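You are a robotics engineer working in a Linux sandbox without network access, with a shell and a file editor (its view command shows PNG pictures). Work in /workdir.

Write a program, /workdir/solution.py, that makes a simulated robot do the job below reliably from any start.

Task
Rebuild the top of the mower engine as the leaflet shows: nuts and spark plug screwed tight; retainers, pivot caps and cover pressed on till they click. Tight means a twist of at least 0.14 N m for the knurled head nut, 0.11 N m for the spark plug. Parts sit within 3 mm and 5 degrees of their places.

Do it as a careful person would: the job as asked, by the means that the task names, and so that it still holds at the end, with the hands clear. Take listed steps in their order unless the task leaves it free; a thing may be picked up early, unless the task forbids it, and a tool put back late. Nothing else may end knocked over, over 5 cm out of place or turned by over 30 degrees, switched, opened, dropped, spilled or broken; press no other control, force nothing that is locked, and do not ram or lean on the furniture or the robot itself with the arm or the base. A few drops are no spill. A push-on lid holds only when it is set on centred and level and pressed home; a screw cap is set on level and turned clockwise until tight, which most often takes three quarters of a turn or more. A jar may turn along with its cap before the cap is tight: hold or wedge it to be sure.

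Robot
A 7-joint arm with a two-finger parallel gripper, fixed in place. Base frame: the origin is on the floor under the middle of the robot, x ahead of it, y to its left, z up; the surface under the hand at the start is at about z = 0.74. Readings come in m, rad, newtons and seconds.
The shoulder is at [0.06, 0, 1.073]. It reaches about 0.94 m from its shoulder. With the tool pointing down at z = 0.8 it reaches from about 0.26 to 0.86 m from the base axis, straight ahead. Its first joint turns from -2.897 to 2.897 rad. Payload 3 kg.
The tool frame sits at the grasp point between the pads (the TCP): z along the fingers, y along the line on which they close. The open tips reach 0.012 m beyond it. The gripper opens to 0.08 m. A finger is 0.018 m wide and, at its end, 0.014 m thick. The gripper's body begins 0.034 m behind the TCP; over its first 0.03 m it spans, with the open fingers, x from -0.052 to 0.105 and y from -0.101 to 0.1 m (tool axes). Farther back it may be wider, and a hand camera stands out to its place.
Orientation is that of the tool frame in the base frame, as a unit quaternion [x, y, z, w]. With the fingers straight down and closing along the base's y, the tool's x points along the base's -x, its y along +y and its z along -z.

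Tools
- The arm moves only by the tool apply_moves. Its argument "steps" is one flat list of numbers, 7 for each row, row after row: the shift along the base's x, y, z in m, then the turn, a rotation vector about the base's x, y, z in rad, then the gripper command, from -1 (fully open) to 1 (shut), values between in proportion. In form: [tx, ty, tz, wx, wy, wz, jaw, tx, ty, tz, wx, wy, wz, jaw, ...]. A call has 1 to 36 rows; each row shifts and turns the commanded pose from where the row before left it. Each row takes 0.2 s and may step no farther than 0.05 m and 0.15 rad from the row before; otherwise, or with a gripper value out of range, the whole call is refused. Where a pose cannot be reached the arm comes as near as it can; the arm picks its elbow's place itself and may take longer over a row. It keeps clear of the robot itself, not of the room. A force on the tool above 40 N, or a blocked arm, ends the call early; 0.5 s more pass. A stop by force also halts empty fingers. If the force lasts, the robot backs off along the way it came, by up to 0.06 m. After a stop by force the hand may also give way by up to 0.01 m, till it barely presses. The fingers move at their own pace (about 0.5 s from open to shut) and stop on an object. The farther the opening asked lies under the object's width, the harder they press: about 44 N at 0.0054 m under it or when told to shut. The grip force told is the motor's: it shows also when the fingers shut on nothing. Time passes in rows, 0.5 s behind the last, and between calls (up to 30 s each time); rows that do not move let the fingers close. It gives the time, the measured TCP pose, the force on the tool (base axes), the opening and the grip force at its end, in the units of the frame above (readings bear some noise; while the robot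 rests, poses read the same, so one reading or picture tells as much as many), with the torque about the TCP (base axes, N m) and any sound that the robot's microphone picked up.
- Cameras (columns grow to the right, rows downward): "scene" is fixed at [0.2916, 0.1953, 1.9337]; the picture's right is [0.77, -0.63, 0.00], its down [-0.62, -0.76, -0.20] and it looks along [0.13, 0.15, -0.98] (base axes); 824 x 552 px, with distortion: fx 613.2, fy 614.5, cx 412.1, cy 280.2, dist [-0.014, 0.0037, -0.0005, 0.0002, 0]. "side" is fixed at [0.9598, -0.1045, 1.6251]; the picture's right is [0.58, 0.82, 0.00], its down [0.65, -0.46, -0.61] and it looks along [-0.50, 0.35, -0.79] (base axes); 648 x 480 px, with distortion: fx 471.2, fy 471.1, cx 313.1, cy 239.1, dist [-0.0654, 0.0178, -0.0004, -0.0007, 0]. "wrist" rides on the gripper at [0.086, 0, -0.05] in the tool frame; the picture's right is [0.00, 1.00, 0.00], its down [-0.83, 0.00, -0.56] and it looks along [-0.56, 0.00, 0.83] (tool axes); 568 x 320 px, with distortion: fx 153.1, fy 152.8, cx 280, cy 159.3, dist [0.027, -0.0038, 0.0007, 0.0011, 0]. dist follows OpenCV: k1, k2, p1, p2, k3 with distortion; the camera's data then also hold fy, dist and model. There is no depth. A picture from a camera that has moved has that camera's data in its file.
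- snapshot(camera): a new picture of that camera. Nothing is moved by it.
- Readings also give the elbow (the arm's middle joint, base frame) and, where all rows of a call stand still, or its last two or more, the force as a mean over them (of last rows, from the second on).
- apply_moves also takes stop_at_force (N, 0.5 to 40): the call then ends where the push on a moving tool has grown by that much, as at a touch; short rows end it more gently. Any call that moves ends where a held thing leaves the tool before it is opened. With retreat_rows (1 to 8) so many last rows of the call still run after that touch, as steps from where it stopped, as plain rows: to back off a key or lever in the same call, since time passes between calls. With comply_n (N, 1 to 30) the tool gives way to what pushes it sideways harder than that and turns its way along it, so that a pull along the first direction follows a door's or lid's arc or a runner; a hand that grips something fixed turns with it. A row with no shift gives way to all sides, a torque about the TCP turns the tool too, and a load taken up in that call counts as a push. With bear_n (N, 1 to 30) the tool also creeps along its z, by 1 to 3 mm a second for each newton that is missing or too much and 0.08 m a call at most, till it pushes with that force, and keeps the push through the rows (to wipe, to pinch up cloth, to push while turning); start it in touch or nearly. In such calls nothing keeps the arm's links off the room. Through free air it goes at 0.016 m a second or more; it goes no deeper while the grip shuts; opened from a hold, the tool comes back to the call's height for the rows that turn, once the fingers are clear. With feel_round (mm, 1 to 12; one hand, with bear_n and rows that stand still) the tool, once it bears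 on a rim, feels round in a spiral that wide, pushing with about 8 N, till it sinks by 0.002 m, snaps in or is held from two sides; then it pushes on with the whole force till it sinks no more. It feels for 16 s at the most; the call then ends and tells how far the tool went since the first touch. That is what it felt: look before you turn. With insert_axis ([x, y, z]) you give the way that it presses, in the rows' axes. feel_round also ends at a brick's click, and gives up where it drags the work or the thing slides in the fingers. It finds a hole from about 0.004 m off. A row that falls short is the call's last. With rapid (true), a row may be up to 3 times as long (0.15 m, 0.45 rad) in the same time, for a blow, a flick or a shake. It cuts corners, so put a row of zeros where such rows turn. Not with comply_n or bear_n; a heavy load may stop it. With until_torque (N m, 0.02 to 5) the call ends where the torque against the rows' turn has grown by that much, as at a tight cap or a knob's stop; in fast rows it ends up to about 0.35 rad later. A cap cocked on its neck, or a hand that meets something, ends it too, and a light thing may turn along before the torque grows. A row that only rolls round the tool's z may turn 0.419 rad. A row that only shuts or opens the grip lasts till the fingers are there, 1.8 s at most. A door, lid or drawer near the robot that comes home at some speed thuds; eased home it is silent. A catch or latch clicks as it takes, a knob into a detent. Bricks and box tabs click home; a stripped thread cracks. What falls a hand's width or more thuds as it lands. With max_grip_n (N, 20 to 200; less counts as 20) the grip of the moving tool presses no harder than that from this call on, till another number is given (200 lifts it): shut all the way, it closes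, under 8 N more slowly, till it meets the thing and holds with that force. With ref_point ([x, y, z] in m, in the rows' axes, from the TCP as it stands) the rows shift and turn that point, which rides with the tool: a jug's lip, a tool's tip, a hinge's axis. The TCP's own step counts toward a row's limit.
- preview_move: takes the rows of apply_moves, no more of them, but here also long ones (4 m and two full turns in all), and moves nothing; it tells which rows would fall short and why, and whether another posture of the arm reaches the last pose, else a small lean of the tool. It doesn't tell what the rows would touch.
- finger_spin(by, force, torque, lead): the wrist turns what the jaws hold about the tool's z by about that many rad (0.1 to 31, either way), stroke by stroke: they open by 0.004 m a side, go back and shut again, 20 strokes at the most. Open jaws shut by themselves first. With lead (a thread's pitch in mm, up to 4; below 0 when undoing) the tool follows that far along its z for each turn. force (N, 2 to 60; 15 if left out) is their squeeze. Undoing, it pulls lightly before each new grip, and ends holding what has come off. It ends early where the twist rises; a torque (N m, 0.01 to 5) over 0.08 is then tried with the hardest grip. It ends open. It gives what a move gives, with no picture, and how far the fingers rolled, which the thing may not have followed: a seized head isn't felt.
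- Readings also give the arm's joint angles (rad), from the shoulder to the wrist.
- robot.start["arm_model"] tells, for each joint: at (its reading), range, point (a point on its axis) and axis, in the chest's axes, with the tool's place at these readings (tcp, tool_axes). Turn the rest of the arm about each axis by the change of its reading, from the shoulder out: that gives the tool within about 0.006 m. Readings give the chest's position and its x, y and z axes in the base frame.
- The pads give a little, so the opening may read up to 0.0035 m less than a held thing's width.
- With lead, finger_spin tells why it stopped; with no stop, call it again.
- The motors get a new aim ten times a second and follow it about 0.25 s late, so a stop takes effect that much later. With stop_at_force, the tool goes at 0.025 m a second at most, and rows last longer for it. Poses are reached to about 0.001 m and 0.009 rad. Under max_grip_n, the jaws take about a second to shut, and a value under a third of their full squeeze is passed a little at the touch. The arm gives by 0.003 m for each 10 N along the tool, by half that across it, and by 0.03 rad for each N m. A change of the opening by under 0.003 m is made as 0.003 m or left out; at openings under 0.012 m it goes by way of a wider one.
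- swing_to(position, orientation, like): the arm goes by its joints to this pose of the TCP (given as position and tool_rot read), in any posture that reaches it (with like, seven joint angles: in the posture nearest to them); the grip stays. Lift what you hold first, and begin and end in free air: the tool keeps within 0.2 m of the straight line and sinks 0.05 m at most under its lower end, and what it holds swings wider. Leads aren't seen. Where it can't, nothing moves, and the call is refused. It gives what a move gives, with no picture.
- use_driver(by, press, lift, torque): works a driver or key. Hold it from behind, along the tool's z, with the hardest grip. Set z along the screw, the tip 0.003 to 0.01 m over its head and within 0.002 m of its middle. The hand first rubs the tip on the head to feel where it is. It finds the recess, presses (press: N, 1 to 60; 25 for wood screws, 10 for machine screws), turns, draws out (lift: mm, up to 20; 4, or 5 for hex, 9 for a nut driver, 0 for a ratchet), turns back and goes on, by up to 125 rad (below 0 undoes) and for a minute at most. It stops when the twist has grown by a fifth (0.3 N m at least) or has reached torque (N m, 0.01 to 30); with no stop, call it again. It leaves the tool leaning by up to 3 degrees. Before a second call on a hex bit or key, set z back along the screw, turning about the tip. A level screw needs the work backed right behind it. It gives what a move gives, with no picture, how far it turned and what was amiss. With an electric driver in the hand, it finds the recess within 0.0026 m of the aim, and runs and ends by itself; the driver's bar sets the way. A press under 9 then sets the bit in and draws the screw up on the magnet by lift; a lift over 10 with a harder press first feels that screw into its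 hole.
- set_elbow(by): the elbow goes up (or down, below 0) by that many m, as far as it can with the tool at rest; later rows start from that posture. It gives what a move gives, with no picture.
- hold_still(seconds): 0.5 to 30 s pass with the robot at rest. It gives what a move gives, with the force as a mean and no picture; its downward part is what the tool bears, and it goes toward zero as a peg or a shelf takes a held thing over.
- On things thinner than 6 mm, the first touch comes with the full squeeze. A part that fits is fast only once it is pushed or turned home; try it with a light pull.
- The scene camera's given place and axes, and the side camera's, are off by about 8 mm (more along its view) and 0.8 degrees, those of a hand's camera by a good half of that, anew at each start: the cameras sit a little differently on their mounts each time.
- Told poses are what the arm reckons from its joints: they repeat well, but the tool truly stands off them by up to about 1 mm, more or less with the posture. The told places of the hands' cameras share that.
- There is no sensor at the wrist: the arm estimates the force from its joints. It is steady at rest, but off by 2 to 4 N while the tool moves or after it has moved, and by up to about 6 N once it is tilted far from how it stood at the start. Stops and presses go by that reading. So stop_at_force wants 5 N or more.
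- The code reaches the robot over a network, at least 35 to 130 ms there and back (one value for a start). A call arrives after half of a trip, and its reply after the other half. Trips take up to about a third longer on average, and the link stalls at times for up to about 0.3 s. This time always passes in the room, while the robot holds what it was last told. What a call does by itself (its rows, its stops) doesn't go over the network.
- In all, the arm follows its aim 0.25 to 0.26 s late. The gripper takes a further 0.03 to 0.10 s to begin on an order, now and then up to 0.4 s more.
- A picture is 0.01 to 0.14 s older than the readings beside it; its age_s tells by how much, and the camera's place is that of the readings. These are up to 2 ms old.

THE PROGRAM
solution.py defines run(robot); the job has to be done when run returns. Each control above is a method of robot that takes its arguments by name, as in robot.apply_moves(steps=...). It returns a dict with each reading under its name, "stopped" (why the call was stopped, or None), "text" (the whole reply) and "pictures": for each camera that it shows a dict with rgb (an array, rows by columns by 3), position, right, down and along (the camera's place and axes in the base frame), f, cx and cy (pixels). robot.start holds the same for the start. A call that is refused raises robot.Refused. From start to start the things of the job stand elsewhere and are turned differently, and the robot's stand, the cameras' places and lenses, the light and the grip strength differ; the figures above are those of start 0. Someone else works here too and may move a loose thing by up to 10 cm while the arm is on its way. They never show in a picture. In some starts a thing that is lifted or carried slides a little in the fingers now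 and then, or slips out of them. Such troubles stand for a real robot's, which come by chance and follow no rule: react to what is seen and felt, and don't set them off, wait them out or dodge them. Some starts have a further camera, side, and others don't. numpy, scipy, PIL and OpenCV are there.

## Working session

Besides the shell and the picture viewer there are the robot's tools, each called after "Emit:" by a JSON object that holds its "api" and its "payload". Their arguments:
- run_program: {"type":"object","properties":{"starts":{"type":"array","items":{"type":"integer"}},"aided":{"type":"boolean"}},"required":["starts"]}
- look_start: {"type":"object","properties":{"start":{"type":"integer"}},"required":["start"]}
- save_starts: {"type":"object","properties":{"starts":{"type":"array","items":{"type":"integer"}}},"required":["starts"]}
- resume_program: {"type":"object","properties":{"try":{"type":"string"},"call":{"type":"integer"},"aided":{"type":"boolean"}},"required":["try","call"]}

Start 0 reads:
time: 0.0
position: [0.376, 0.3662, 1.1101]
tool_rot: [0.0, 1.0, 0.0, 0.0]
ft_force: [0.0, 0.0, 0.0]
wrist_torque: [0.0, 0.0, 0.0]
finger_gap: 0.0799
grip_force: 0.1
joint angles: [0.826, -0.22, 0.03, 2.213, 0.007, 1.148, 0.853]
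elbow: [0.0661, 0.0101, 1.3992]
chest position: [-0.0001, -0.0, 1.0728]
chest axes: [[1.0, 0.0, 0.0], [0.0, 1.0, 0.0], [0.0, 0.0, 1.0]]
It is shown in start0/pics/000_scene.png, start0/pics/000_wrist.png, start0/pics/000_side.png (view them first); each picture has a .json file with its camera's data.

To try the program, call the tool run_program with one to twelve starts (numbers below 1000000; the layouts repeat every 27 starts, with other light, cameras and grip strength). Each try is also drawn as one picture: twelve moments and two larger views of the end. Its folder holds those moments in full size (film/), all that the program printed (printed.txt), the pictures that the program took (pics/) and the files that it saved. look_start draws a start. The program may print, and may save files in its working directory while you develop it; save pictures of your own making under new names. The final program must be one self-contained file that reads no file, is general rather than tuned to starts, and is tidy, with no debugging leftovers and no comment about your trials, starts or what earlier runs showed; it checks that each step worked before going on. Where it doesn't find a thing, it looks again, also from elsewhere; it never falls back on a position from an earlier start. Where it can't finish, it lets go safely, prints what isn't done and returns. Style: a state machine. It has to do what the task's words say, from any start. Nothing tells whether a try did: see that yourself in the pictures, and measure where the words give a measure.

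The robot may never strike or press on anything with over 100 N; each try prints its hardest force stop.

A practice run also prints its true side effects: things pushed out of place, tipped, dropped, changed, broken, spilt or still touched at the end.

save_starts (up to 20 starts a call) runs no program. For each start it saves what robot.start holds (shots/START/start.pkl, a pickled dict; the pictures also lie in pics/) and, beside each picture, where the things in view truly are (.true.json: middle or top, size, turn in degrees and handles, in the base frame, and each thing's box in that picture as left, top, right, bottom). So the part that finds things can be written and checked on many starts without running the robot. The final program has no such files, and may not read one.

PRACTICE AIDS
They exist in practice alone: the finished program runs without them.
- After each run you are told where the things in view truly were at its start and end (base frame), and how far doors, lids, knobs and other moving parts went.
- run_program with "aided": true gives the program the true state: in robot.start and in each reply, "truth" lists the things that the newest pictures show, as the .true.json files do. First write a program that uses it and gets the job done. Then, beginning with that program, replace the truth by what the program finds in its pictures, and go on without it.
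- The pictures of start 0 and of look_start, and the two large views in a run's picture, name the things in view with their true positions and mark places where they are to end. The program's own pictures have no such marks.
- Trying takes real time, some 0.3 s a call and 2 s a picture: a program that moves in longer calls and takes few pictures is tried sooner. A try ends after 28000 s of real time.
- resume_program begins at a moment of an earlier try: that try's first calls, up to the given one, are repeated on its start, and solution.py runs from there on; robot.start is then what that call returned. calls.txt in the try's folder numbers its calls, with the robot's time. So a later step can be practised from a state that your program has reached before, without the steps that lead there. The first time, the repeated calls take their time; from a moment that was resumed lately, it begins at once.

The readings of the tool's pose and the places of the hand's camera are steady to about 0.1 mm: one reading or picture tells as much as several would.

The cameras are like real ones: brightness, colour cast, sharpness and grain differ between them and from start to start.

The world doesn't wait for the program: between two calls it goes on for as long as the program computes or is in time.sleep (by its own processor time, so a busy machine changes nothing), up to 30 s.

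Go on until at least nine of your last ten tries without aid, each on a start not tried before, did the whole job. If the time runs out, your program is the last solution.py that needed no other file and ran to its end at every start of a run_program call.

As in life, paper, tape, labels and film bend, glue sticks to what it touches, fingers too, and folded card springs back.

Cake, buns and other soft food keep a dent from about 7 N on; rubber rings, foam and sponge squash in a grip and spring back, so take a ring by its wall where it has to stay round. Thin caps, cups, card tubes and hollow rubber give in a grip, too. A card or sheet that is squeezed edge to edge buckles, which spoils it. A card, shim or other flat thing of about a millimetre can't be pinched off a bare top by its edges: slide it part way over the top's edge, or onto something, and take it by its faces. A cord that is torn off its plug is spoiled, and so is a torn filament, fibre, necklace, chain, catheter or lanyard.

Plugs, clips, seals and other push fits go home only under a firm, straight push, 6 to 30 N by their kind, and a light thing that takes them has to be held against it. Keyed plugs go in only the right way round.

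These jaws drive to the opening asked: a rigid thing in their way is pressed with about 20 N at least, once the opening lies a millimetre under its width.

```bash
cd /workdir; ls -laR . | head -50; for f in start0/pics/*.json; do echo $f; cat $f; echo; done; nproc; free -g; python3 -V; pip list 2>/dev/null
```

```text
.:
total 16
drwxr-xr-x  4 agent agent 4096 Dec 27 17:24 .
drwxr-xr-x 22 root  root  4096 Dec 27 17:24 ..
drwxr-xr-x  2 agent agent 4096 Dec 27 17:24 pics
drwxr-xr-x  3 agent agent 4096 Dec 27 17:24 start0

./pics:
total 8
drwxr-xr-x 2 agent agent 4096 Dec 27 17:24 .
drwxr-xr-x 4 agent agent 4096 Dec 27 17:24 ..

./start0:
total 12
drwxr-xr-x 3 agent agent 4096 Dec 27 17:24 .
drwxr-xr-x 4 agent agent 4096 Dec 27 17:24 ..
drwxr-xr-x 2 agent agent 4096 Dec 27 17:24 pics

./start0/pics:
total 1280
drwxr-xr-x 2 agent agent   4096 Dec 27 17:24 .
drwxr-xr-x 3 agent agent   4096 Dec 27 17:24 ..
-rw-r--r-- 1 agent agent    271 Jan  1  1970 000_scene.json
-rw-r--r-- 1 agent agent 556278 Jan  1  1970 000_scene.png
-rw-r--r-- 1 agent agent    278 Jan  1  1970 000_side.json
-rw-r--r-- 1 agent agent 462969 Jan  1  1970 000_side.png
-rw-r--r-- 1 agent agent    270 Jan  1  1970 000_wrist.json
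-rw-r--r-- 1 agent agent 265035 Jan  1  1970 000_wrist.png
start0/pics/000_scene.json
{"position": [0.2916, 0.1953, 1.9337], "right": [0.7735, -0.6337, 0.0], "down": [-0.621, -0.7581, -0.1991], "along": [0.1262, 0.154, -0.98], "f": 613.2, "cx": 412.1, "cy": 280.2, "fy": 614.5, "dist": [-0.014, 0.0037, -0.0005, 0.0002, 0], "model": "radial", "age_s": 0.08}
start0/pics/000_side.json
{"position": [0.9598, -0.1045, 1.6251], "right": [0.5783, 0.8158, 0.0], "down": [0.6457, -0.4577, -0.6112], "along": [-0.4987, 0.3535, -0.7914], "f": 471.2, "cx": 313.1, "cy": 239.1, "fy": 471.1, "dist": [-0.0654, 0.0178, -0.0004, -0.0007, 0], "model": "radial", "age_s": 0.092}
start0/pics/000_wrist.json
{"position": [0.2902, 0.3657, 1.1605], "right": [-0.0, 1.0, 0.0008], "down": [0.8269, -0.0005, 0.5623], "along": [0.5623, 0.0007, -0.8269], "f": 153.1, "cx": 280.0, "cy": 159.3, "fy": 152.8, "dist": [0.027, -0.0038, 0.0007, 0.0011, 0], "model": "radial", "age_s": 0.068}
2
               total        used        free      shared  buff/cache   available
Mem:               3           0           3           0           0           3
Swap:              0           0           0
Python 3.13.15
```

View /workdir/start0/pics/000_scene.png

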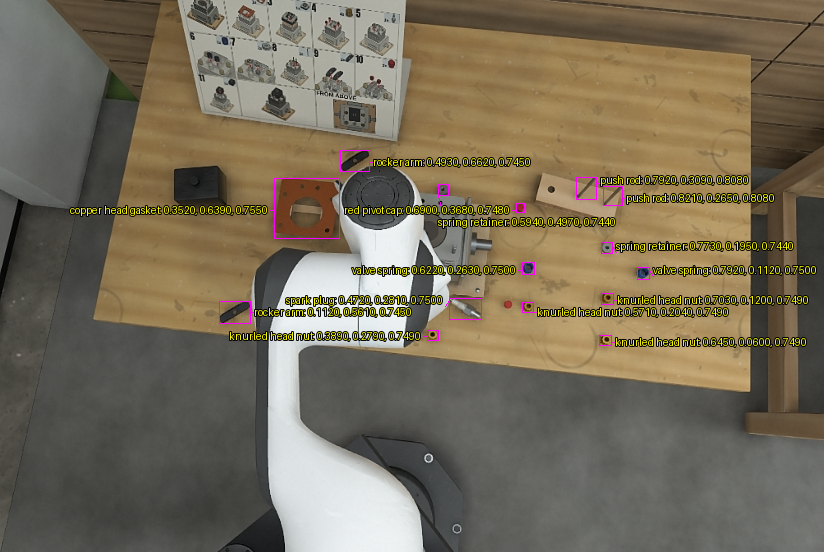

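View /workdir/start0/pics/000_wrist.png

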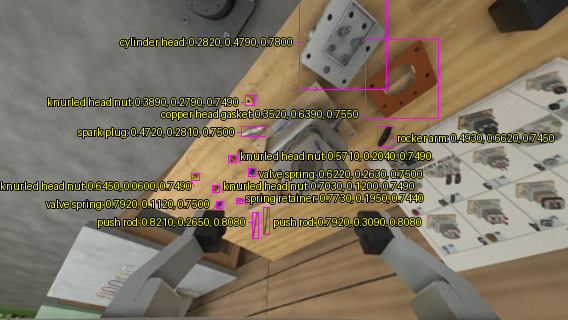

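View /workdir/start0/pics/000_side.png

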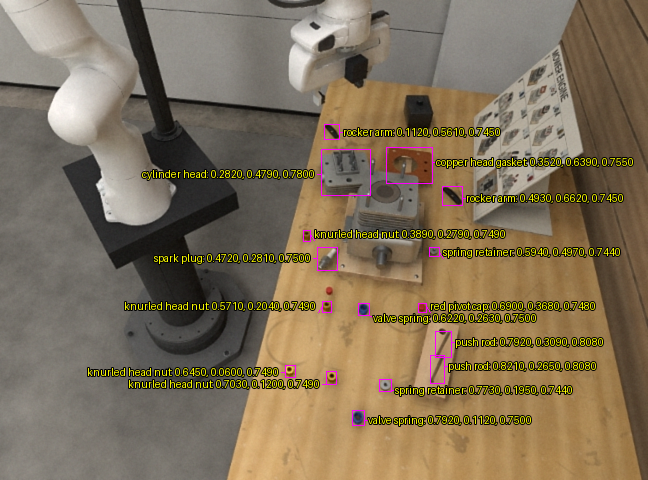

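Emit:
{"api": "save_starts", "payload": {"starts": [0,1,2,3,4,5,6,7,8,9,10,11,12,13,14,15,16,17,18,19]}}

```text
shots/0: start.pkl, pics/000_scene.true.json, pics/000_wrist.true.json, pics/000_side.true.json
shots/1: start.pkl, pics/000_scene.true.json, pics/000_wrist.true.json, pics/000_side.true.json
shots/2: start.pkl, pics/000_scene.true.json, pics/000_wrist.true.json, pics/000_side.true.json
shots/3: start.pkl, pics/000_scene.true.json, pics/000_wrist.true.json, pics/000_side.true.json
shots/4: start.pkl, pics/000_scene.true.json, pics/000_wrist.true.json, pics/000_side.true.json
shots/5: start.pkl, pics/000_scene.true.json, pics/000_wrist.true.json, pics/000_side.true.json
shots/6: start.pkl, pics/000_scene.true.json, pics/000_wrist.true.json, pics/000_side.true.json
shots/7: start.pkl, pics/000_scene.true.json, pics/000_wrist.true.json, pics/000_side.true.json
shots/8: start.pkl, pics/000_scene.true.json, pics/000_wrist.true.json, pics/000_side.true.json
shots/9: start.pkl, pics/000_scene.true.json, pics/000_wrist.true.json, pics/000_side.true.json
shots/10: start.pkl, pics/000_scene.true.json, pics/000_wrist.true.json, pics/000_side.true.json
shots/11: start.pkl, pics/000_scene.true.json, pics/000_wrist.true.json, pics/000_side.true.json
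shots/12: start.pkl, pics/000_scene.true.json, pics/000_wrist.true.json, pics/000_side.true.json
shots/13: start.pkl, pics/000_scene.true.json, pics/000_wrist.true.json, pics/000_side.true.json
shots/14: start.pkl, pics/000_scene.true.json, pics/000_wrist.true.json, pics/000_side.true.json
shots/15: start.pkl, pics/000_scene.true.json, pics/000_wrist.true.json, pics/000_side.true.json
shots/16: start.pkl, pics/000_scene.true.json, pics/000_wrist.true.json, pics/000_side.true.json
shots/17: start.pkl, pics/000_scene.true.json, pics/000_wrist.true.json, pics/000_side.true.json
shots/18: start.pkl, pics/000_scene.true.json, pics/000_wrist.true.json, pics/000_side.true.json
shots/19: start.pkl, pics/000_scene.true.json, pics/000_wrist.true.json, pics/000_side.true.json
```

Emit:
{"api": "look_start", "payload": {"start": 1}}

```text
time: 0.0
position: [0.4905, 0.1863, 1.1701]
tool_rot: [0.0, 1.0, 0.0, 0.0]
ft_force: [0.0, 0.0, 0.0]
wrist_torque: [0.0, 0.0, 0.0]
finger_gap: 0.08
grip_force: 0.0
joint angles: [0.38, -0.29, 0.024, 2.129, 0.007, 1.302, 0.401]
elbow: [0.049, -0.002, 1.399]
chest position: [0.0, 0.0001, 1.0731]
chest axes: [[1.0, 0.0, 0.0], [0.0, 1.0, 0.0], [0.0, 0.0, 1.0]]
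pictures: runs/002_start1/pics/000_scene.png, runs/002_start1/pics/000_wrist.png, runs/002_start1/pics/000_side.png
```

```bash
cd /workdir; ls -R shots/0 runs; for c in scene wrist side; do echo $c; cat shots/0/pics/000_$c.true.json; echo; done; python3 -c "
import pickle
d=pickle.load(open('shots/0/start.pkl','rb'))
for k,v in d.items():
    if k=='pictures':
        for c,p in v.items(): print(c,{a:(b if a!='rgb' else b.shape) for a,b in p.items()})
    else: print(k,repr(v))
import cv2,scipy,numpy,PIL
print(cv2.__version__,scipy.__version__,numpy.__version__)
"; python3 -c "import torch"; python3 -c "import matplotlib";python3 -c "import sklearn"; which gcc g++
```

```text
runs:
002_start1

runs/002_start1:
pics

runs/002_start1/pics:
000_scene.json
000_scene.png
000_side.json
000_side.png
000_wrist.json
000_wrist.png

shots/0:
pics
start.pkl

shots/0/pics:
000_scene.json
000_scene.png
000_scene.true.json
000_side.json
000_side.png
000_side.true.json
000_wrist.json
000_wrist.png
000_wrist.true.json
scene
{"time_s": 0.0, "things": [{"name": "copper head gasket", "centre": [0.352, 0.639, 0.755], "size": [0.12, 0.118, 0.002], "yaw": -45.0, "tilt": 0, "foot_top_z": [0.754, 0.755], "box": [274, 178, 339, 238]}, {"name": "cylinder head", "centre": [0.282, 0.479, 0.78], "size": [0.132, 0.118, 0.08], "yaw": 61.0, "tilt": 0, "foot_top_z": [0.74, 0.82]}, {"name": "push rod", "centre": [0.792, 0.309, 0.808], "size": [0.006, 0.006, 0.126], "yaw": -55.0, "tilt": 2, "foot_top_z": [0.745, 0.871], "box": [576, 177, 596, 199]}, {"name": "valve spring", "centre": [0.792, 0.112, 0.75], "size": [0.021, 0.021, 0.02], "yaw": -63.0, "tilt": 0, "foot_top_z": [0.74, 0.76], "box": [637, 267, 649, 279]}, {"name": "rocker arm", "centre": [0.493, 0.662, 0.745], "size": [0.016, 0.066, 0.01], "yaw":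 -95.0, "tilt": 0, "foot_top_z": [0.74, 0.75], "box": [340, 150, 369, 171]}, {"name": "push rod", "centre": [0.821, 0.265, 0.808], "size": [0.006, 0.006, 0.126], "yaw": -55.0, "tilt": 2, "foot_top_z": [0.745, 0.871], "box": [603, 186, 622, 205]}, {"name": "valve spring", "centre": [0.622, 0.263, 0.75], "size": [0.021, 0.021, 0.02], "yaw": -72.0, "tilt": 0, "foot_top_z": [0.74, 0.76], "box": [522, 262, 534, 274]}, {"name": "rocker arm", "centre": [0.112, 0.561, 0.745], "size": [0.016, 0.066, 0.01], "yaw": -97.0, "tilt": 0, "foot_top_z": [0.74, 0.75], "box": [219, 301, 250, 323]}, {"name": "knurled head nut", "centre": [0.645, 0.06, 0.749], "size": [0.02, 0.02, 0.018], "yaw": 83.0, "tilt": 0, "foot_top_z": [0.74, 0.758], "box": [599, 335, 611, 345]}, {"name": "knurled head nut", "centre": [0.571, 0.204, 0.749], "size": [0.02, 0.02, 0.018], "yaw": 74.0, "tilt": 0, "foot_top_z": [0.74, 0.758], "box": [522, 302, 533, 312]}, {"name": "knurled head nut", "centre": [0.703, 0.12, 0.749], "size": [0.02, 0.02, 0.018], "yaw": -41.0, "tilt": 0, "foot_top_z": [0.74, 0.758], "box": [601, 293, 613, 304]}, {"name": "knurled head nut", "centre": [0.389, 0.279, 0.749], "size": [0.02, 0.02, 0.018], "yaw": 146.0, "tilt": 0, "foot_top_z": [0.74, 0.758], "box": [427, 330, 438, 340]}, {"name": "spark plug", "centre": [0.472, 0.281, 0.75], "size": [0.023, 0.02, 0.07], "yaw": -160.0, "tilt": 90, "foot_top_z": [0.74, 0.76], "box": [449, 298, 481, 319]}, {"name": "spring retainer", "centre": [0.594, 0.497, 0.744], "size": [0.021, 0.021, 0.008], "yaw": -80.0, "tilt": 0, "foot_top_z": [0.74, 0.748], "box": [438, 184, 448, 195]}, {"name": "spring retainer", "centre": [0.773, 0.195, 0.744], "size": [0.021, 0.021, 0.008], "yaw": 91.0, "tilt": 0, "foot_top_z": [0.74, 0.748], "box": [601, 242, 612, 253]},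 {"name": "red pivot cap", "centre": [0.69, 0.368, 0.748], "size": [0.015, 0.015, 0.016], "yaw": 101.0, "tilt": 0, "foot_top_z": [0.74, 0.755], "box": [516, 203, 524, 212]}]}
wrist
{"time_s": 0.0, "things": [{"name": "copper head gasket", "centre": [0.352, 0.639, 0.755], "size": [0.12, 0.118, 0.002], "yaw": -45.0, "tilt": 0, "foot_top_z": [0.754, 0.755], "box": [365, 39, 438, 118]}, {"name": "cylinder head", "centre": [0.282, 0.479, 0.78], "size": [0.132, 0.118, 0.08], "yaw": 61.0, "tilt": 0, "foot_top_z": [0.74, 0.82], "box": [299, -4, 386, 89]}, {"name": "push rod", "centre": [0.792, 0.309, 0.808], "size": [0.006, 0.006, 0.126], "yaw": -55.0, "tilt": 2, "foot_top_z": [0.745, 0.871], "box": [263, 207, 269, 234]}, {"name": "valve spring", "centre": [0.792, 0.112, 0.75], "size": [0.021, 0.021, 0.02], "yaw": -63.0, "tilt": 0, "foot_top_z": [0.74, 0.76], "box": [216, 201, 222, 208]}, {"name": "rocker arm", "centre": [0.493, 0.662, 0.745], "size": [0.016, 0.066, 0.01], "yaw": -95.0, "tilt": 0, "foot_top_z": [0.74, 0.75], "box": [377, 126, 393, 147]}, {"name": "push rod", "centre": [0.821, 0.265, 0.808], "size": [0.006, 0.006, 0.126], "yaw": -55.0, "tilt": 2, "foot_top_z": [0.745, 0.871], "box": [252, 212, 258, 238]}, {"name": "valve spring", "centre": [0.622, 0.263, 0.75], "size": [0.021, 0.021, 0.02], "yaw": -72.0, "tilt": 0, "foot_top_z": [0.74, 0.76], "box": [248, 168, 255, 176]}, {"name": "rocker arm", "centre": [0.112, 0.561, 0.745], "size": [0.016, 0.066, 0.01], "yaw": -97.0, "tilt": 0, "foot_top_z": [0.74, 0.75]}, {"name": "knurled head nut", "centre": [0.645, 0.06, 0.749], "size": [0.02, 0.02, 0.018], "yaw": 83.0, "tilt": 0, "foot_top_z": [0.74, 0.758], "box": [191, 173, 199, 180]}, {"name": "knurled head nut", "centre": [0.571, 0.204, 0.749], "size": [0.02, 0.02, 0.018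], "yaw": 74.0, "tilt": 0, "foot_top_z": [0.74, 0.758], "box": [228, 155, 236, 162]}, {"name": "knurled head nut", "centre": [0.703, 0.12, 0.749], "size": [0.02, 0.02, 0.018], "yaw": -41.0, "tilt": 0, "foot_top_z": [0.74, 0.758], "box": [212, 185, 219, 192]}, {"name": "knurled head nut", "centre": [0.389, 0.279, 0.749], "size": [0.02, 0.02, 0.018], "yaw": 146.0, "tilt": 0, "foot_top_z": [0.74, 0.758], "box": [245, 95, 254, 105]}, {"name": "spark plug", "centre": [0.472, 0.281, 0.75], "size": [0.023, 0.02, 0.07], "yaw": -160.0, "tilt": 90, "foot_top_z": [0.74, 0.76], "box": [241, 126, 265, 136]}, {"name": "spring retainer", "centre": [0.594, 0.497, 0.744], "size": [0.021, 0.021, 0.008], "yaw": -80.0, "tilt": 0, "foot_top_z": [0.74, 0.748]}, {"name": "spring retainer", "centre": [0.773, 0.195, 0.744], "size": [0.021, 0.021, 0.008], "yaw": 91.0, "tilt": 0, "foot_top_z": [0.74, 0.748], "box": [236, 198, 242, 203]}, {"name": "red pivot cap", "centre": [0.69, 0.368, 0.748], "size": [0.015, 0.015, 0.016], "yaw": 101.0, "tilt": 0, "foot_top_z": [0.74, 0.755]}]}
side
{"time_s": 0.0, "things": [{"name": "copper head gasket", "centre": [0.352, 0.639, 0.755], "size": [0.12, 0.118, 0.002], "yaw": -45.0, "tilt": 0, "foot_top_z": [0.754, 0.755], "box": [386, 147, 432, 183]}, {"name": "cylinder head", "centre": [0.282, 0.479, 0.78], "size": [0.132, 0.118, 0.08], "yaw": 61.0, "tilt": 0, "foot_top_z": [0.74, 0.82], "box": [321, 149, 370, 195]}, {"name": "push rod", "centre": [0.792, 0.309, 0.808], "size": [0.006, 0.006, 0.126], "yaw": -55.0, "tilt": 2, "foot_top_z": [0.745, 0.871], "box": [435, 331, 451, 357]}, {"name": "valve spring", "centre": [0.792, 0.112, 0.75], "size": [0.021, 0.021, 0.02], "yaw": -63.0, "tilt": 0, "foot_top_z": [0.74, 0.76], "box": [352, 410, 364, 425]}, {"name": "rocker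 arm", "centre": [0.493, 0.662, 0.745], "size": [0.016, 0.066, 0.01], "yaw": -95.0, "tilt": 0, "foot_top_z": [0.74, 0.75], "box": [442, 186, 462, 205]}, {"name": "push rod", "centre": [0.821, 0.265, 0.808], "size": [0.006, 0.006, 0.126], "yaw": -55.0, "tilt": 2, "foot_top_z": [0.745, 0.871], "box": [430, 355, 444, 383]}, {"name": "valve spring", "centre": [0.622, 0.263, 0.75], "size": [0.021, 0.021, 0.02], "yaw": -72.0, "tilt": 0, "foot_top_z": [0.74, 0.76], "box": [358, 303, 369, 315]}, {"name": "rocker arm", "centre": [0.112, 0.561, 0.745], "size": [0.016, 0.066, 0.01], "yaw": -97.0, "tilt": 0, "foot_top_z": [0.74, 0.75], "box": [324, 124, 339, 139]}, {"name": "knurled head nut", "centre": [0.645, 0.06, 0.749], "size": [0.02, 0.02, 0.018], "yaw": 83.0, "tilt": 0, "foot_top_z": [0.74, 0.758], "box": [285, 365, 295, 377]}, {"name": "knurled head nut", "centre": [0.571, 0.204, 0.749], "size": [0.02, 0.02, 0.018], "yaw": 74.0, "tilt": 0, "foot_top_z": [0.74, 0.758], "box": [322, 301, 331, 312]}, {"name": "knurled head nut", "centre": [0.703, 0.12, 0.749], "size": [0.02, 0.02, 0.018], "yaw": -41.0, "tilt": 0, "foot_top_z": [0.74, 0.758], "box": [326, 371, 336, 384]}, {"name": "knurled head nut", "centre": [0.389, 0.279, 0.749], "size": [0.02, 0.02, 0.018], "yaw": 146.0, "tilt": 0, "foot_top_z": [0.74, 0.758], "box": [303, 230, 310, 241]}, {"name": "spark plug", "centre": [0.472, 0.281, 0.75], "size": [0.023, 0.02, 0.07], "yaw": -160.0, "tilt": 90, "foot_top_z": [0.74, 0.76], "box": [317, 247, 337, 270]}, {"name": "spring retainer", "centre": [0.594, 0.497, 0.744], "size": [0.021, 0.021, 0.008], "yaw": -80.0, "tilt": 0, "foot_top_z": [0.74, 0.748], "box": [429, 247, 439, 256]}, {"name": "spring retainer", "centre": [0.773, 0.195, 0.744], "size": [0.021, 0.021, 0.008], "yaw":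 91.0, "tilt": 0, "foot_top_z": [0.74, 0.748], "box": [379, 379, 391, 391]}, {"name": "red pivot cap", "centre": [0.69, 0.368, 0.748], "size": [0.015, 0.015, 0.016], "yaw": 101.0, "tilt": 0, "foot_top_z": [0.74, 0.755], "box": [418, 303, 426, 312]}]}
stopped None
text 'time: 0.0\nposition: [0.376, 0.3662, 1.1101]\ntool_rot: [0.0, 1.0, 0.0, 0.0]\nft_force: [0.0, 0.0, 0.0]\nwrist_torque: [0.0, 0.0, 0.0]\nfinger_gap: 0.0799\ngrip_force: 0.1\njoint angles: [0.826, -0.22, 0.03, 2.213, 0.007, 1.148, 0.853]\nelbow: [0.0661, 0.0101, 1.3992]\nchest position: [-0.0001, -0.0, 1.0728]\nchest axes: [[1.0, 0.0, 0.0], [0.0, 1.0, 0.0], [0.0, 0.0, 1.0]]'
time 0.0
position [0.376, 0.3662, 1.1101]
tool_rot [0.0, 1.0, 0.0, 0.0]
ft_force [0.0, 0.0, 0.0]
wrist_torque [0.0, 0.0, 0.0]
finger_gap 0.0799
grip_force 0.1
joint angles [0.826, -0.22, 0.03, 2.213, 0.007, 1.148, 0.853]
elbow [0.0661, 0.0101, 1.3992]
chest position [-0.0001, -0.0, 1.0728]
chest axes [[1.0, 0.0, 0.0], [0.0, 1.0, 0.0], [0.0, 0.0, 1.0]]
scene {'position': array([0.2916, 0.1953, 1.9337]), 'right': array([ 0.7735, -0.6337,  0.    ]), 'down': array([-0.621 , -0.7581, -0.1991]), 'along': array([ 0.1262,  0.154 , -0.98  ]), 'f': 613.2, 'cx': 412.1, 'cy': 280.2, 'fy': 614.5, 'dist': array([-0.014 ,  0.0037, -0.0005,  0.0002,  0.    ]), 'model': 'radial', 'age_s': 0.08, 'rgb': (552, 824, 3)}
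wrist {'position': array([0.2902, 0.3657, 1.1605]), 'right': array([-0.e+00,  1.e+00,  8.e-04]), 'down': array([ 8.269e-01, -5.000e-04,  5.623e-01]), 'along': array([ 5.623e-01,  7.000e-04, -8.269e-01]), 'f': 153.1, 'cx': 280.0, 'cy': 159.3, 'fy': 152.8, 'dist': array([ 0.027 , -0.0038,  0.0007,  0.0011,  0.    ]), 'model': 'radial', 'age_s': 0.068, 'rgb': (320, 568, 3)}
side {'position': array([ 0.9598, -0.1045,  1.6251]), 'right': array([0.5783, 0.8158, 0.    ]), 'down': array([ 0.6457, -0.4577, -0.6112]), 'along': array([-0.4987,  0.3535, -0.7914]), 'f': 471.2, 'cx': 313.1, 'cy': 239.1, 'fy': 471.1, 'dist': array([-0.0654,  0.0178, -0.0004, -0.0007,  0.    ]), 'model': 'radial', 'age_s': 0.092, 'rgb': (480, 648, 3)}
arm_model {'at': [0.82624, -0.21991, 0.03037, 2.2129, 0.00716, 1.1486, 0.85347], 'range': [[-2.86234, 2.86234], [-1.72788, 1.72788], [-2.86234, 2.86234], [0.10472, 3.03687], [-2.86234, 2.86234], [-0.57596, 3.12414], [-3.64774, 2.07694]], 'point': [[0.06, 0.0, 0.0], [0.06, 0.0, 0.0], [0.0133, -0.0507, 0.3084], [0.066, 0.0102, 0.3264], [0.3181, 0.2999, 0.2442], [0.3181, 0.2999, 0.2442], [0.376, 0.3662, 0.1372]], 'axis': [[0.0, 0.0, 1.0], [-0.7354, 0.6776, 0.0], [-0.1479, -0.1605, 0.9759], [-0.7552, 0.6555, -0.0066], [0.6, 0.6871, -0.4099], [-0.7533, 0.6577, 0.0], [0.0, -0.0001, -1.0]], 'slides': [False, False, False, False, False, False, False], 'tcp': [0.376, 0.3661, 0.0372], 'tool_axes': [[-1.0, 0.0004, 0.0], [0.0004, 1.0, -0.0001], [0.0, -0.0001, -1.0]]}
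4.12.0 1.16.1 2.3.5Traceback (most recent call last):
  File "<string>", line 1, in <module>
    import torch
ModuleNotFoundError: No module named 'torch'
Traceback (most recent call last):
  File "<string>", line 1, in <module>
    import matplotlib
ModuleNotFoundError: No module named 'matplotlib'
Traceback (most recent call last):
  File "<string>", line 1, in <module>
    import sklearn
ModuleNotFoundError: No module named 'sklearn'
which: no gcc in (/usr/local/sbin:/usr/local/bin:/usr/sbin:/usr/bin:/sbin:/bin)
which: no g++ in (/usr/local/sbin:/usr/local/bin:/usr/sbin:/usr/bin:/sbin:/bin)
```

View /workdir/runs/002_start1/pics/000_scene.png

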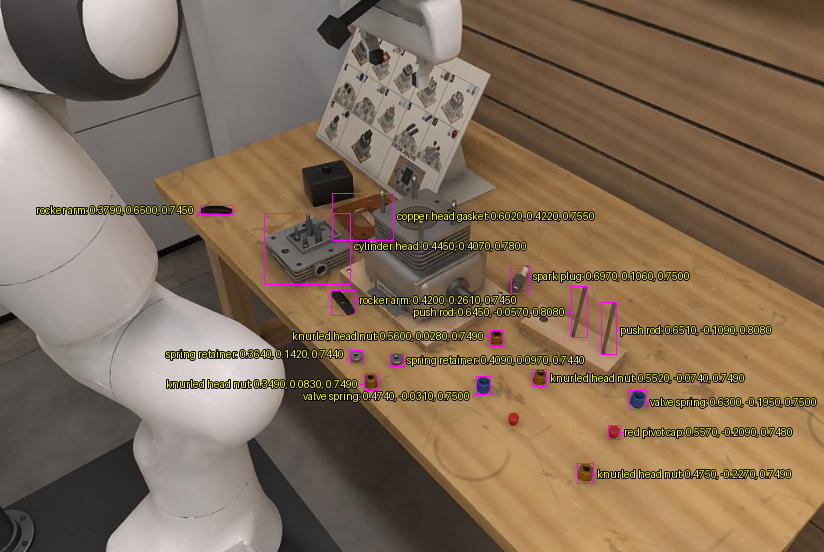

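Emit:
{"api": "save_starts", "payload": {"starts": [20,21,22,23,24,25,26,27,28,29,30,31,32,33,34,35,36,37,38,39]}}

```text
shots/20: start.pkl, pics/000_scene.true.json, pics/000_wrist.true.json, pics/000_side.true.json
shots/21: start.pkl, pics/000_scene.true.json, pics/000_wrist.true.json, pics/000_side.true.json
shots/22: start.pkl, pics/000_scene.true.json, pics/000_wrist.true.json, pics/000_side.true.json
shots/23: start.pkl, pics/000_scene.true.json, pics/000_wrist.true.json, pics/000_side.true.json
shots/24: start.pkl, pics/000_scene.true.json, pics/000_wrist.true.json, pics/000_side.true.json
shots/25: start.pkl, pics/000_scene.true.json, pics/000_wrist.true.json, pics/000_side.true.json
shots/26: start.pkl, pics/000_scene.true.json, pics/000_wrist.true.json, pics/000_side.true.json
shots/27: start.pkl, pics/000_scene.true.json, pics/000_wrist.true.json, pics/000_side.true.json
shots/28: start.pkl, pics/000_scene.true.json, pics/000_wrist.true.json, pics/000_side.true.json
shots/29: start.pkl, pics/000_scene.true.json, pics/000_wrist.true.json, pics/000_side.true.json
shots/30: start.pkl, pics/000_scene.true.json, pics/000_wrist.true.json, pics/000_side.true.json
shots/31: start.pkl, pics/000_scene.true.json, pics/000_wrist.true.json, pics/000_side.true.json
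shots/32: start.pkl, pics/000_scene.true.json, pics/000_wrist.true.json, pics/000_side.true.json
shots/33: start.pkl, pics/000_scene.true.json, pics/000_wrist.true.json, pics/000_side.true.json
shots/34: start.pkl, pics/000_scene.true.json, pics/000_wrist.true.json, pics/000_side.true.json
shots/35: start.pkl, pics/000_scene.true.json, pics/000_wrist.true.json, pics/000_side.true.json
shots/36: start.pkl, pics/000_scene.true.json, pics/000_wrist.true.json, pics/000_side.true.json
shots/37: start.pkl, pics/000_scene.true.json, pics/000_wrist.true.json, pics/000_side.true.json
shots/38: start.pkl, pics/000_scene.true.json, pics/000_wrist.true.json, pics/000_side.true.json
shots/39: start.pkl, pics/000_scene.true.json, pics/000_wrist.true.json, pics/000_side.true.json
```

```bash
cd /workdir; mkdir -p tmp; cat > tmp/m.py <<'E'
import pickle,cv2,numpy as np,json
for s in range(40):
    d=pickle.load(open(f'shots/{s}/start.pkl','rb'))
    print(s,d['position'],d['tool_rot'],d['chest position'],[(c,p['rgb'].shape[:2],round(p['f']),np.round(p['position'],2).tolist()) for c,p in d['pictures'].items()])
for k in range(3):
  ims=[]
  for s in range(9*k,9*k+9):
    d=pickle.load(open(f'shots/{s}/start.pkl','rb'))
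    im=cv2.resize(d['pictures']['scene']['rgb'],(660,442),interpolation=cv2.INTER_AREA)[:,:,::-1].copy()
    cv2.putText(im,str(s),(10,30),0,1,(0,255,255),2)
    ims.append(im)
  cv2.imwrite(f'tmp/mont{k}.png',np.vstack([np.hstack(ims[i*3:i*3+3]) for i in range(3)]))
E
python3 tmp/m.py
```

```text
0 [0.376, 0.3662, 1.1101] [0.0, 1.0, 0.0, 0.0] [-0.0001, -0.0, 1.0728] [('scene', (552, 824), 613, [0.29, 0.2, 1.93]), ('wrist', (320, 568), 153, [0.29, 0.37, 1.16]), ('side', (480, 648), 471, [0.96, -0.1, 1.63])]
1 [0.4905, 0.1863, 1.1701] [0.0, 1.0, 0.0, 0.0] [0.0, 0.0001, 1.0731] [('scene', (552, 824), 682, [-0.03, -0.48, 1.53]), ('wrist', (320, 568), 153, [0.4, 0.19, 1.22]), ('side', (480, 648), 541, [-0.05, 0.94, 1.53])]
2 [0.3981, -0.1358, 1.1863] [0.0, 1.0, -0.001, -0.001] [0.0001, -0.0, 1.0729] [('scene', (552, 824), 656, [0.38, 0.32, 1.85]), ('wrist', (320, 568), 153, [0.31, -0.14, 1.24]), ('side', (480, 648), 497, [0.87, -0.69, 1.52])]
3 [0.0746, 0.4409, 1.1858] [-0.001, 1.0, -0.001, 0.0] [-0.0002, 0.0001, 1.073] [('scene', (552, 824), 698, [0.23, 0.39, 2.02]), ('wrist', (320, 568), 153, [-0.01, 0.44, 1.24]), ('side', (480, 648), 521, [0.42, -0.5, 1.58])]
4 [0.2231, 0.4852, 1.1407] [0.001, 1.0, 0.0, 0.0] [0.0, -0.0001, 1.0731] [('scene', (552, 824), 735, [0.26, -0.64, 1.9]), ('wrist', (320, 568), 153, [0.14, 0.49, 1.19]), ('side', (480, 648), 582, [-0.41, 0.4, 1.66])]
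5 [0.4928, -0.1001, 1.1395] [0.001, 1.0, 0.0, 0.0] [0.0, -0.0002, 1.0731] [('scene', (552, 824), 670, [0.78, -0.16, 2.01]), ('wrist', (320, 568), 153, [0.41, -0.1, 1.19]), ('side', (480, 648), 506, [0.03, -0.76, 1.49])]
6 [0.3027, 0.4604, 1.097] [0.0, 1.0, 0.0, 0.0] [0.0001, 0.0, 1.073] [('scene', (552, 824), 610, [0.44, -0.33, 1.74]), ('wrist', (320, 568), 153, [0.22, 0.46, 1.15]), ('side', (480, 648), 623, [1.36, -0.01, 1.91])]
7 [-0.055, 0.3863, 1.1031] [0.0, 1.0, 0.0, 0.0] [-0.0002, 0.0002, 1.0731] [('scene', (552, 824), 735, [-0.07, 0.41, 1.94]), ('wrist', (320, 568), 153, [-0.14, 0.39, 1.15]), ('side', (480, 648), 623, [0.28, -0.38, 1.57])]
8 [0.3452, 0.162, 1.1553] [0.0, 1.0, -0.001, 0.0] [-0.0, -0.0, 1.0729] [('scene', (552, 824), 735, [0.07, 0.68, 1.92]), ('wrist', (320, 568), 153, [0.26, 0.16, 1.21]), ('side', (480, 648), 623, [0.04, 1.45, 1.82])]
9 [0.4024, 0.129, 1.0833] [0.0, 1.0, 0.0, 0.001] [-0.0001, 0.0001, 1.0731] [('scene', (552, 824), 735, [0.57, -0.01, 1.97]), ('wrist', (320, 568), 153, [0.32, 0.13, 1.13]), ('side', (480, 648), 468, [0.12, -0.71, 1.62])]
10 [0.2759, -0.281, 1.1318] [0.002, 1.0, 0.001, 0.001] [-0.0, 0.0001, 1.073] [('scene', (552, 824), 735, [-0.18, -1.15, 1.75]), ('wrist', (320, 568), 153, [0.19, -0.28, 1.18]), ('side', (480, 648), 509, [-0.03, 0.3, 1.64])]
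11 [0.1956, 0.4902, 1.0836] [0.0, 1.0, 0.0, 0.0] [-0.0001, -0.0001, 1.0731] [('scene', (552, 824), 712, [0.32, 0.21, 1.92]), ('wrist', (320, 568), 153, [0.11, 0.49, 1.13]), ('side', (480, 648), 557, [0.48, -0.45, 1.51])]
12 [0.3804, -0.1598, 1.1036] [0.0, 1.0, -0.001, 0.0] [-0.0001, -0.0, 1.073] [('scene', (552, 824), 647, [0.29, -0.16, 1.89]), ('wrist', (320, 568), 153, [0.29, -0.16, 1.15]), ('side', (480, 648), 578, [0.29, -0.96, 1.87])]
13 [0.0408, 0.3957, 1.1877] [0.0, 1.0, 0.0, 0.0] [0.0001, 0.0, 1.0729] [('scene', (552, 824), 661, [0.47, -0.55, 1.25]), ('wrist', (320, 568), 153, [-0.05, 0.4, 1.24]), ('side', (480, 648), 442, [0.86, 0.1, 1.82])]
14 [0.2935, 0.4768, 1.1439] [0.0, 1.0, 0.0, 0.0] [-0.0, 0.0, 1.0728] [('scene', (552, 824), 735, [0.81, -0.4, 2.01]), ('wrist', (320, 568), 153, [0.21, 0.48, 1.19]), ('side', (480, 648), 617, [-0.45, 0.27, 1.52])]
15 [0.4196, -0.049, 1.1199] [0.001, 1.0, 0.0, -0.001] [0.0001, 0.0004, 1.0729] [('scene', (552, 824), 735, [0.05, 0.19, 1.88]), ('wrist', (320, 568), 153, [0.33, -0.05, 1.17]), ('side', (480, 648), 515, [-0.5, 0.43, 1.48])]
16 [0.4783, 0.0807, 1.1167] [0.0, 1.0, 0.0, 0.0] [-0.0, -0.0003, 1.073] [('scene', (552, 824), 706, [0.01, 0.39, 1.9]), ('wrist', (320, 568), 153, [0.39, 0.08, 1.17]), ('side', (480, 648), 623, [-0.59, 0.44, 1.93])]
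17 [0.3115, 0.4652, 1.086] [0.0, 1.0, 0.0, 0.0] [0.0002, -0.0, 1.073] [('scene', (552, 824), 733, [0.13, 0.18, 1.95]), ('wrist', (320, 568), 153, [0.23, 0.46, 1.14]), ('side', (480, 648), 622, [0.63, -0.67, 1.83])]
18 [0.2554, -0.3093, 1.1734] [0.001, 1.0, 0.001, 0.0] [-0.0, 0.0001, 1.073] [('scene', (552, 824), 712, [0.35, -0.02, 1.94]), ('wrist', (320, 568), 153, [0.17, -0.31, 1.22]), ('side', (480, 648), 623, [0.08, -0.92, 1.88])]
19 [0.3315, -0.3545, 1.1716] [0.0, 1.0, 0.0, 0.0] [0.0001, -0.0002, 1.0729] [('scene', (552, 824), 735, [0.24, -0.05, 1.93]), ('wrist', (320, 568), 153, [0.24, -0.35, 1.22]), ('side', (480, 648), 542, [0.66, 0.54, 1.45])]
20 [0.4606, -0.0733, 1.1698] [0.0, 1.0, -0.001, -0.001] [-0.0002, -0.0, 1.0729] [('scene', (552, 824), 675, [0.16, 0.21, 1.88]), ('wrist', (320, 568), 153, [0.37, -0.07, 1.22]), ('side', (480, 648), 468, [-0.25, 0.53, 1.59])]
21 [0.4077, 0.0586, 1.1732] [0.0, 1.0, 0.0, 0.0] [-0.0002, -0.0001, 1.073] [('scene', (552, 824), 602, [0.35, 0.01, 1.91]), ('wrist', (320, 568), 153, [0.32, 0.06, 1.22]), ('side', (480, 648), 526, [-0.24, 0.48, 1.72])]
22 [0.3525, 0.302, 1.1652] [-0.001, 1.0, 0.001, -0.002] [0.0, -0.0, 1.073] [('scene', (552, 824), 735, [0.63, 0.74, 2.24]), ('wrist', (320, 568), 153, [0.27, 0.3, 1.22]), ('side', (480, 648), 623, [-0.31, 0.36, 1.75])]
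23 [0.1156, 0.5042, 1.0911] [0.0, 1.0, 0.0, 0.0] [0.0, 0.0, 1.073] [('scene', (552, 824), 715, [0.54, 0.55, 1.92]), ('wrist', (320, 568), 153, [0.03, 0.5, 1.14]), ('side', (480, 648), 586, [0.18, -0.34, 1.6])]
24 [0.4015, 0.0451, 1.1855] [0.0, 1.0, 0.0, 0.0] [-0.0001, -0.0, 1.0732] [('scene', (552, 824), 611, [0.11, 0.34, 1.99]), ('wrist', (320, 568), 153, [0.32, 0.05, 1.24]), ('side', (480, 648), 510, [-0.49, 0.42, 1.61])]
25 [0.3741, 0.3083, 1.087] [0.001, 1.0, -0.001, 0.0] [0.0001, -0.0001, 1.0728] [('scene', (552, 824), 735, [0.29, 0.35, 2.24]), ('wrist', (320, 568), 153, [0.29, 0.31, 1.14]), ('side', (480, 648), 550, [-0.03, 0.99, 1.49])]
26 [0.537, -0.0089, 1.1621] [0.0, 1.0, 0.0, 0.0] [-0.0001, 0.0, 1.073] [('scene', (552, 824), 711, [0.09, 0.21, 1.88]), ('wrist', (320, 568), 153, [0.45, -0.01, 1.21]), ('side', (480, 648), 451, [0.87, -0.27, 1.57])]
27 [0.3104, 0.3007, 1.1864] [0.001, 1.0, 0.001, 0.0] [-0.0, -0.0001, 1.0731] [('scene', (552, 824), 626, [0.76, 0.5, 1.89]), ('wrist', (320, 568), 153, [0.22, 0.3, 1.24]), ('side', (480, 648), 505, [0.73, -0.36, 1.53])]
28 [0.5155, 0.0109, 1.143] [0.0, 1.0, 0.0, 0.0] [0.0, -0.0, 1.073] [('scene', (552, 824), 700, [-0.14, -0.41, 1.51]), ('wrist', (320, 568), 153, [0.43, 0.01, 1.19]), ('side', (480, 648), 623, [0.03, 1.05, 1.99])]
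29 [0.4071, -0.2637, 1.0937] [0.0, 1.0, 0.001, -0.001] [0.0001, -0.0001, 1.0729] [('scene', (552, 824), 691, [0.35, 0.12, 1.88]), ('wrist', (320, 568), 153, [0.32, -0.26, 1.14]), ('side', (480, 648), 623, [0.05, 0.98, 1.69])]
30 [0.1655, 0.4251, 1.1725] [-0.001, 1.0, 0.001, 0.0] [-0.0, 0.0001, 1.0729] [('scene', (552, 824), 659, [0.25, 0.18, 2.0]), ('wrist', (320, 568), 153, [0.08, 0.42, 1.22]), ('side', (480, 648), 620, [0.78, -0.71, 1.8])]
31 [0.3622, 0.3228, 1.0825] [-0.001, 1.0, 0.0, -0.001] [0.0001, -0.0001, 1.0729] [('scene', (552, 824), 644, [0.63, 0.55, 1.91]), ('wrist', (320, 568), 153, [0.28, 0.32, 1.13]), ('side', (480, 648), 496, [-0.48, 0.65, 1.5])]
32 [0.4934, 0.263, 1.1307] [0.0, 1.0, 0.0, 0.0] [0.0002, 0.0, 1.0731] [('scene', (552, 824), 735, [0.2, -0.1, 1.94]), ('wrist', (320, 568), 153, [0.41, 0.26, 1.18]), ('side', (480, 648), 443, [0.61, -0.73, 1.78])]
33 [0.2767, 0.3983, 1.1436] [0.0, 1.0, 0.0, 0.0] [0.0, 0.0, 1.0729] [('scene', (552, 824), 652, [0.61, 0.52, 1.96]), ('wrist', (320, 568), 153, [0.19, 0.4, 1.19]), ('side', (480, 648), 549, [0.35, -0.44, 1.62])]
34 [0.4133, 0.1053, 1.1055] [0.0, 1.0, 0.0, 0.0] [-0.0001, 0.0001, 1.073] [('scene', (552, 824), 735, [-0.09, 0.23, 1.91]), ('wrist', (320, 568), 153, [0.33, 0.11, 1.16]), ('side', (480, 648), 470, [-0.35, 0.88, 1.69])]
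35 [0.2642, 0.407, 1.1444] [0.0, 1.0, 0.0, 0.0] [0.0, -0.0001, 1.0731] [('scene', (552, 824), 706, [0.31, 0.49, 2.0]), ('wrist', (320, 568), 153, [0.18, 0.41, 1.19]), ('side', (480, 648), 623, [0.21, 1.6, 1.66])]
36 [0.3807, -0.0438, 1.1119] [0.0, 1.0, 0.0, 0.0] [0.0, -0.0001, 1.073] [('scene', (552, 824), 552, [0.1, -0.68, 1.63]), ('wrist', (320, 568), 153, [0.29, -0.04, 1.16]), ('side', (480, 648), 517, [0.17, 0.72, 1.63])]
37 [0.3712, -0.2505, 1.1786] [0.002, 1.0, 0.0, 0.001] [0.0, -0.0001, 1.0729] [('scene', (552, 824), 731, [0.72, -0.3, 1.86]), ('wrist', (320, 568), 153, [0.29, -0.25, 1.23]), ('side', (480, 648), 437, [0.22, -0.8, 1.74])]
38 [0.1488, 0.4289, 1.1216] [0.001, 1.0, 0.0, 0.0] [0.0, -0.0002, 1.073] [('scene', (552, 824), 654, [0.4, 0.36, 1.94]), ('wrist', (320, 568), 153, [0.06, 0.43, 1.17]), ('side', (480, 648), 623, [0.68, -0.58, 1.88])]
39 [0.4362, 0.255, 1.1176] [0.001, 1.0, 0.0, 0.0] [0.0, -0.0001, 1.0728] [('scene', (552, 824), 598, [0.59, 0.04, 1.96]), ('wrist', (320, 568), 153, [0.35, 0.26, 1.17]), ('side', (480, 648), 452, [0.35, -0.83, 1.48])]
```

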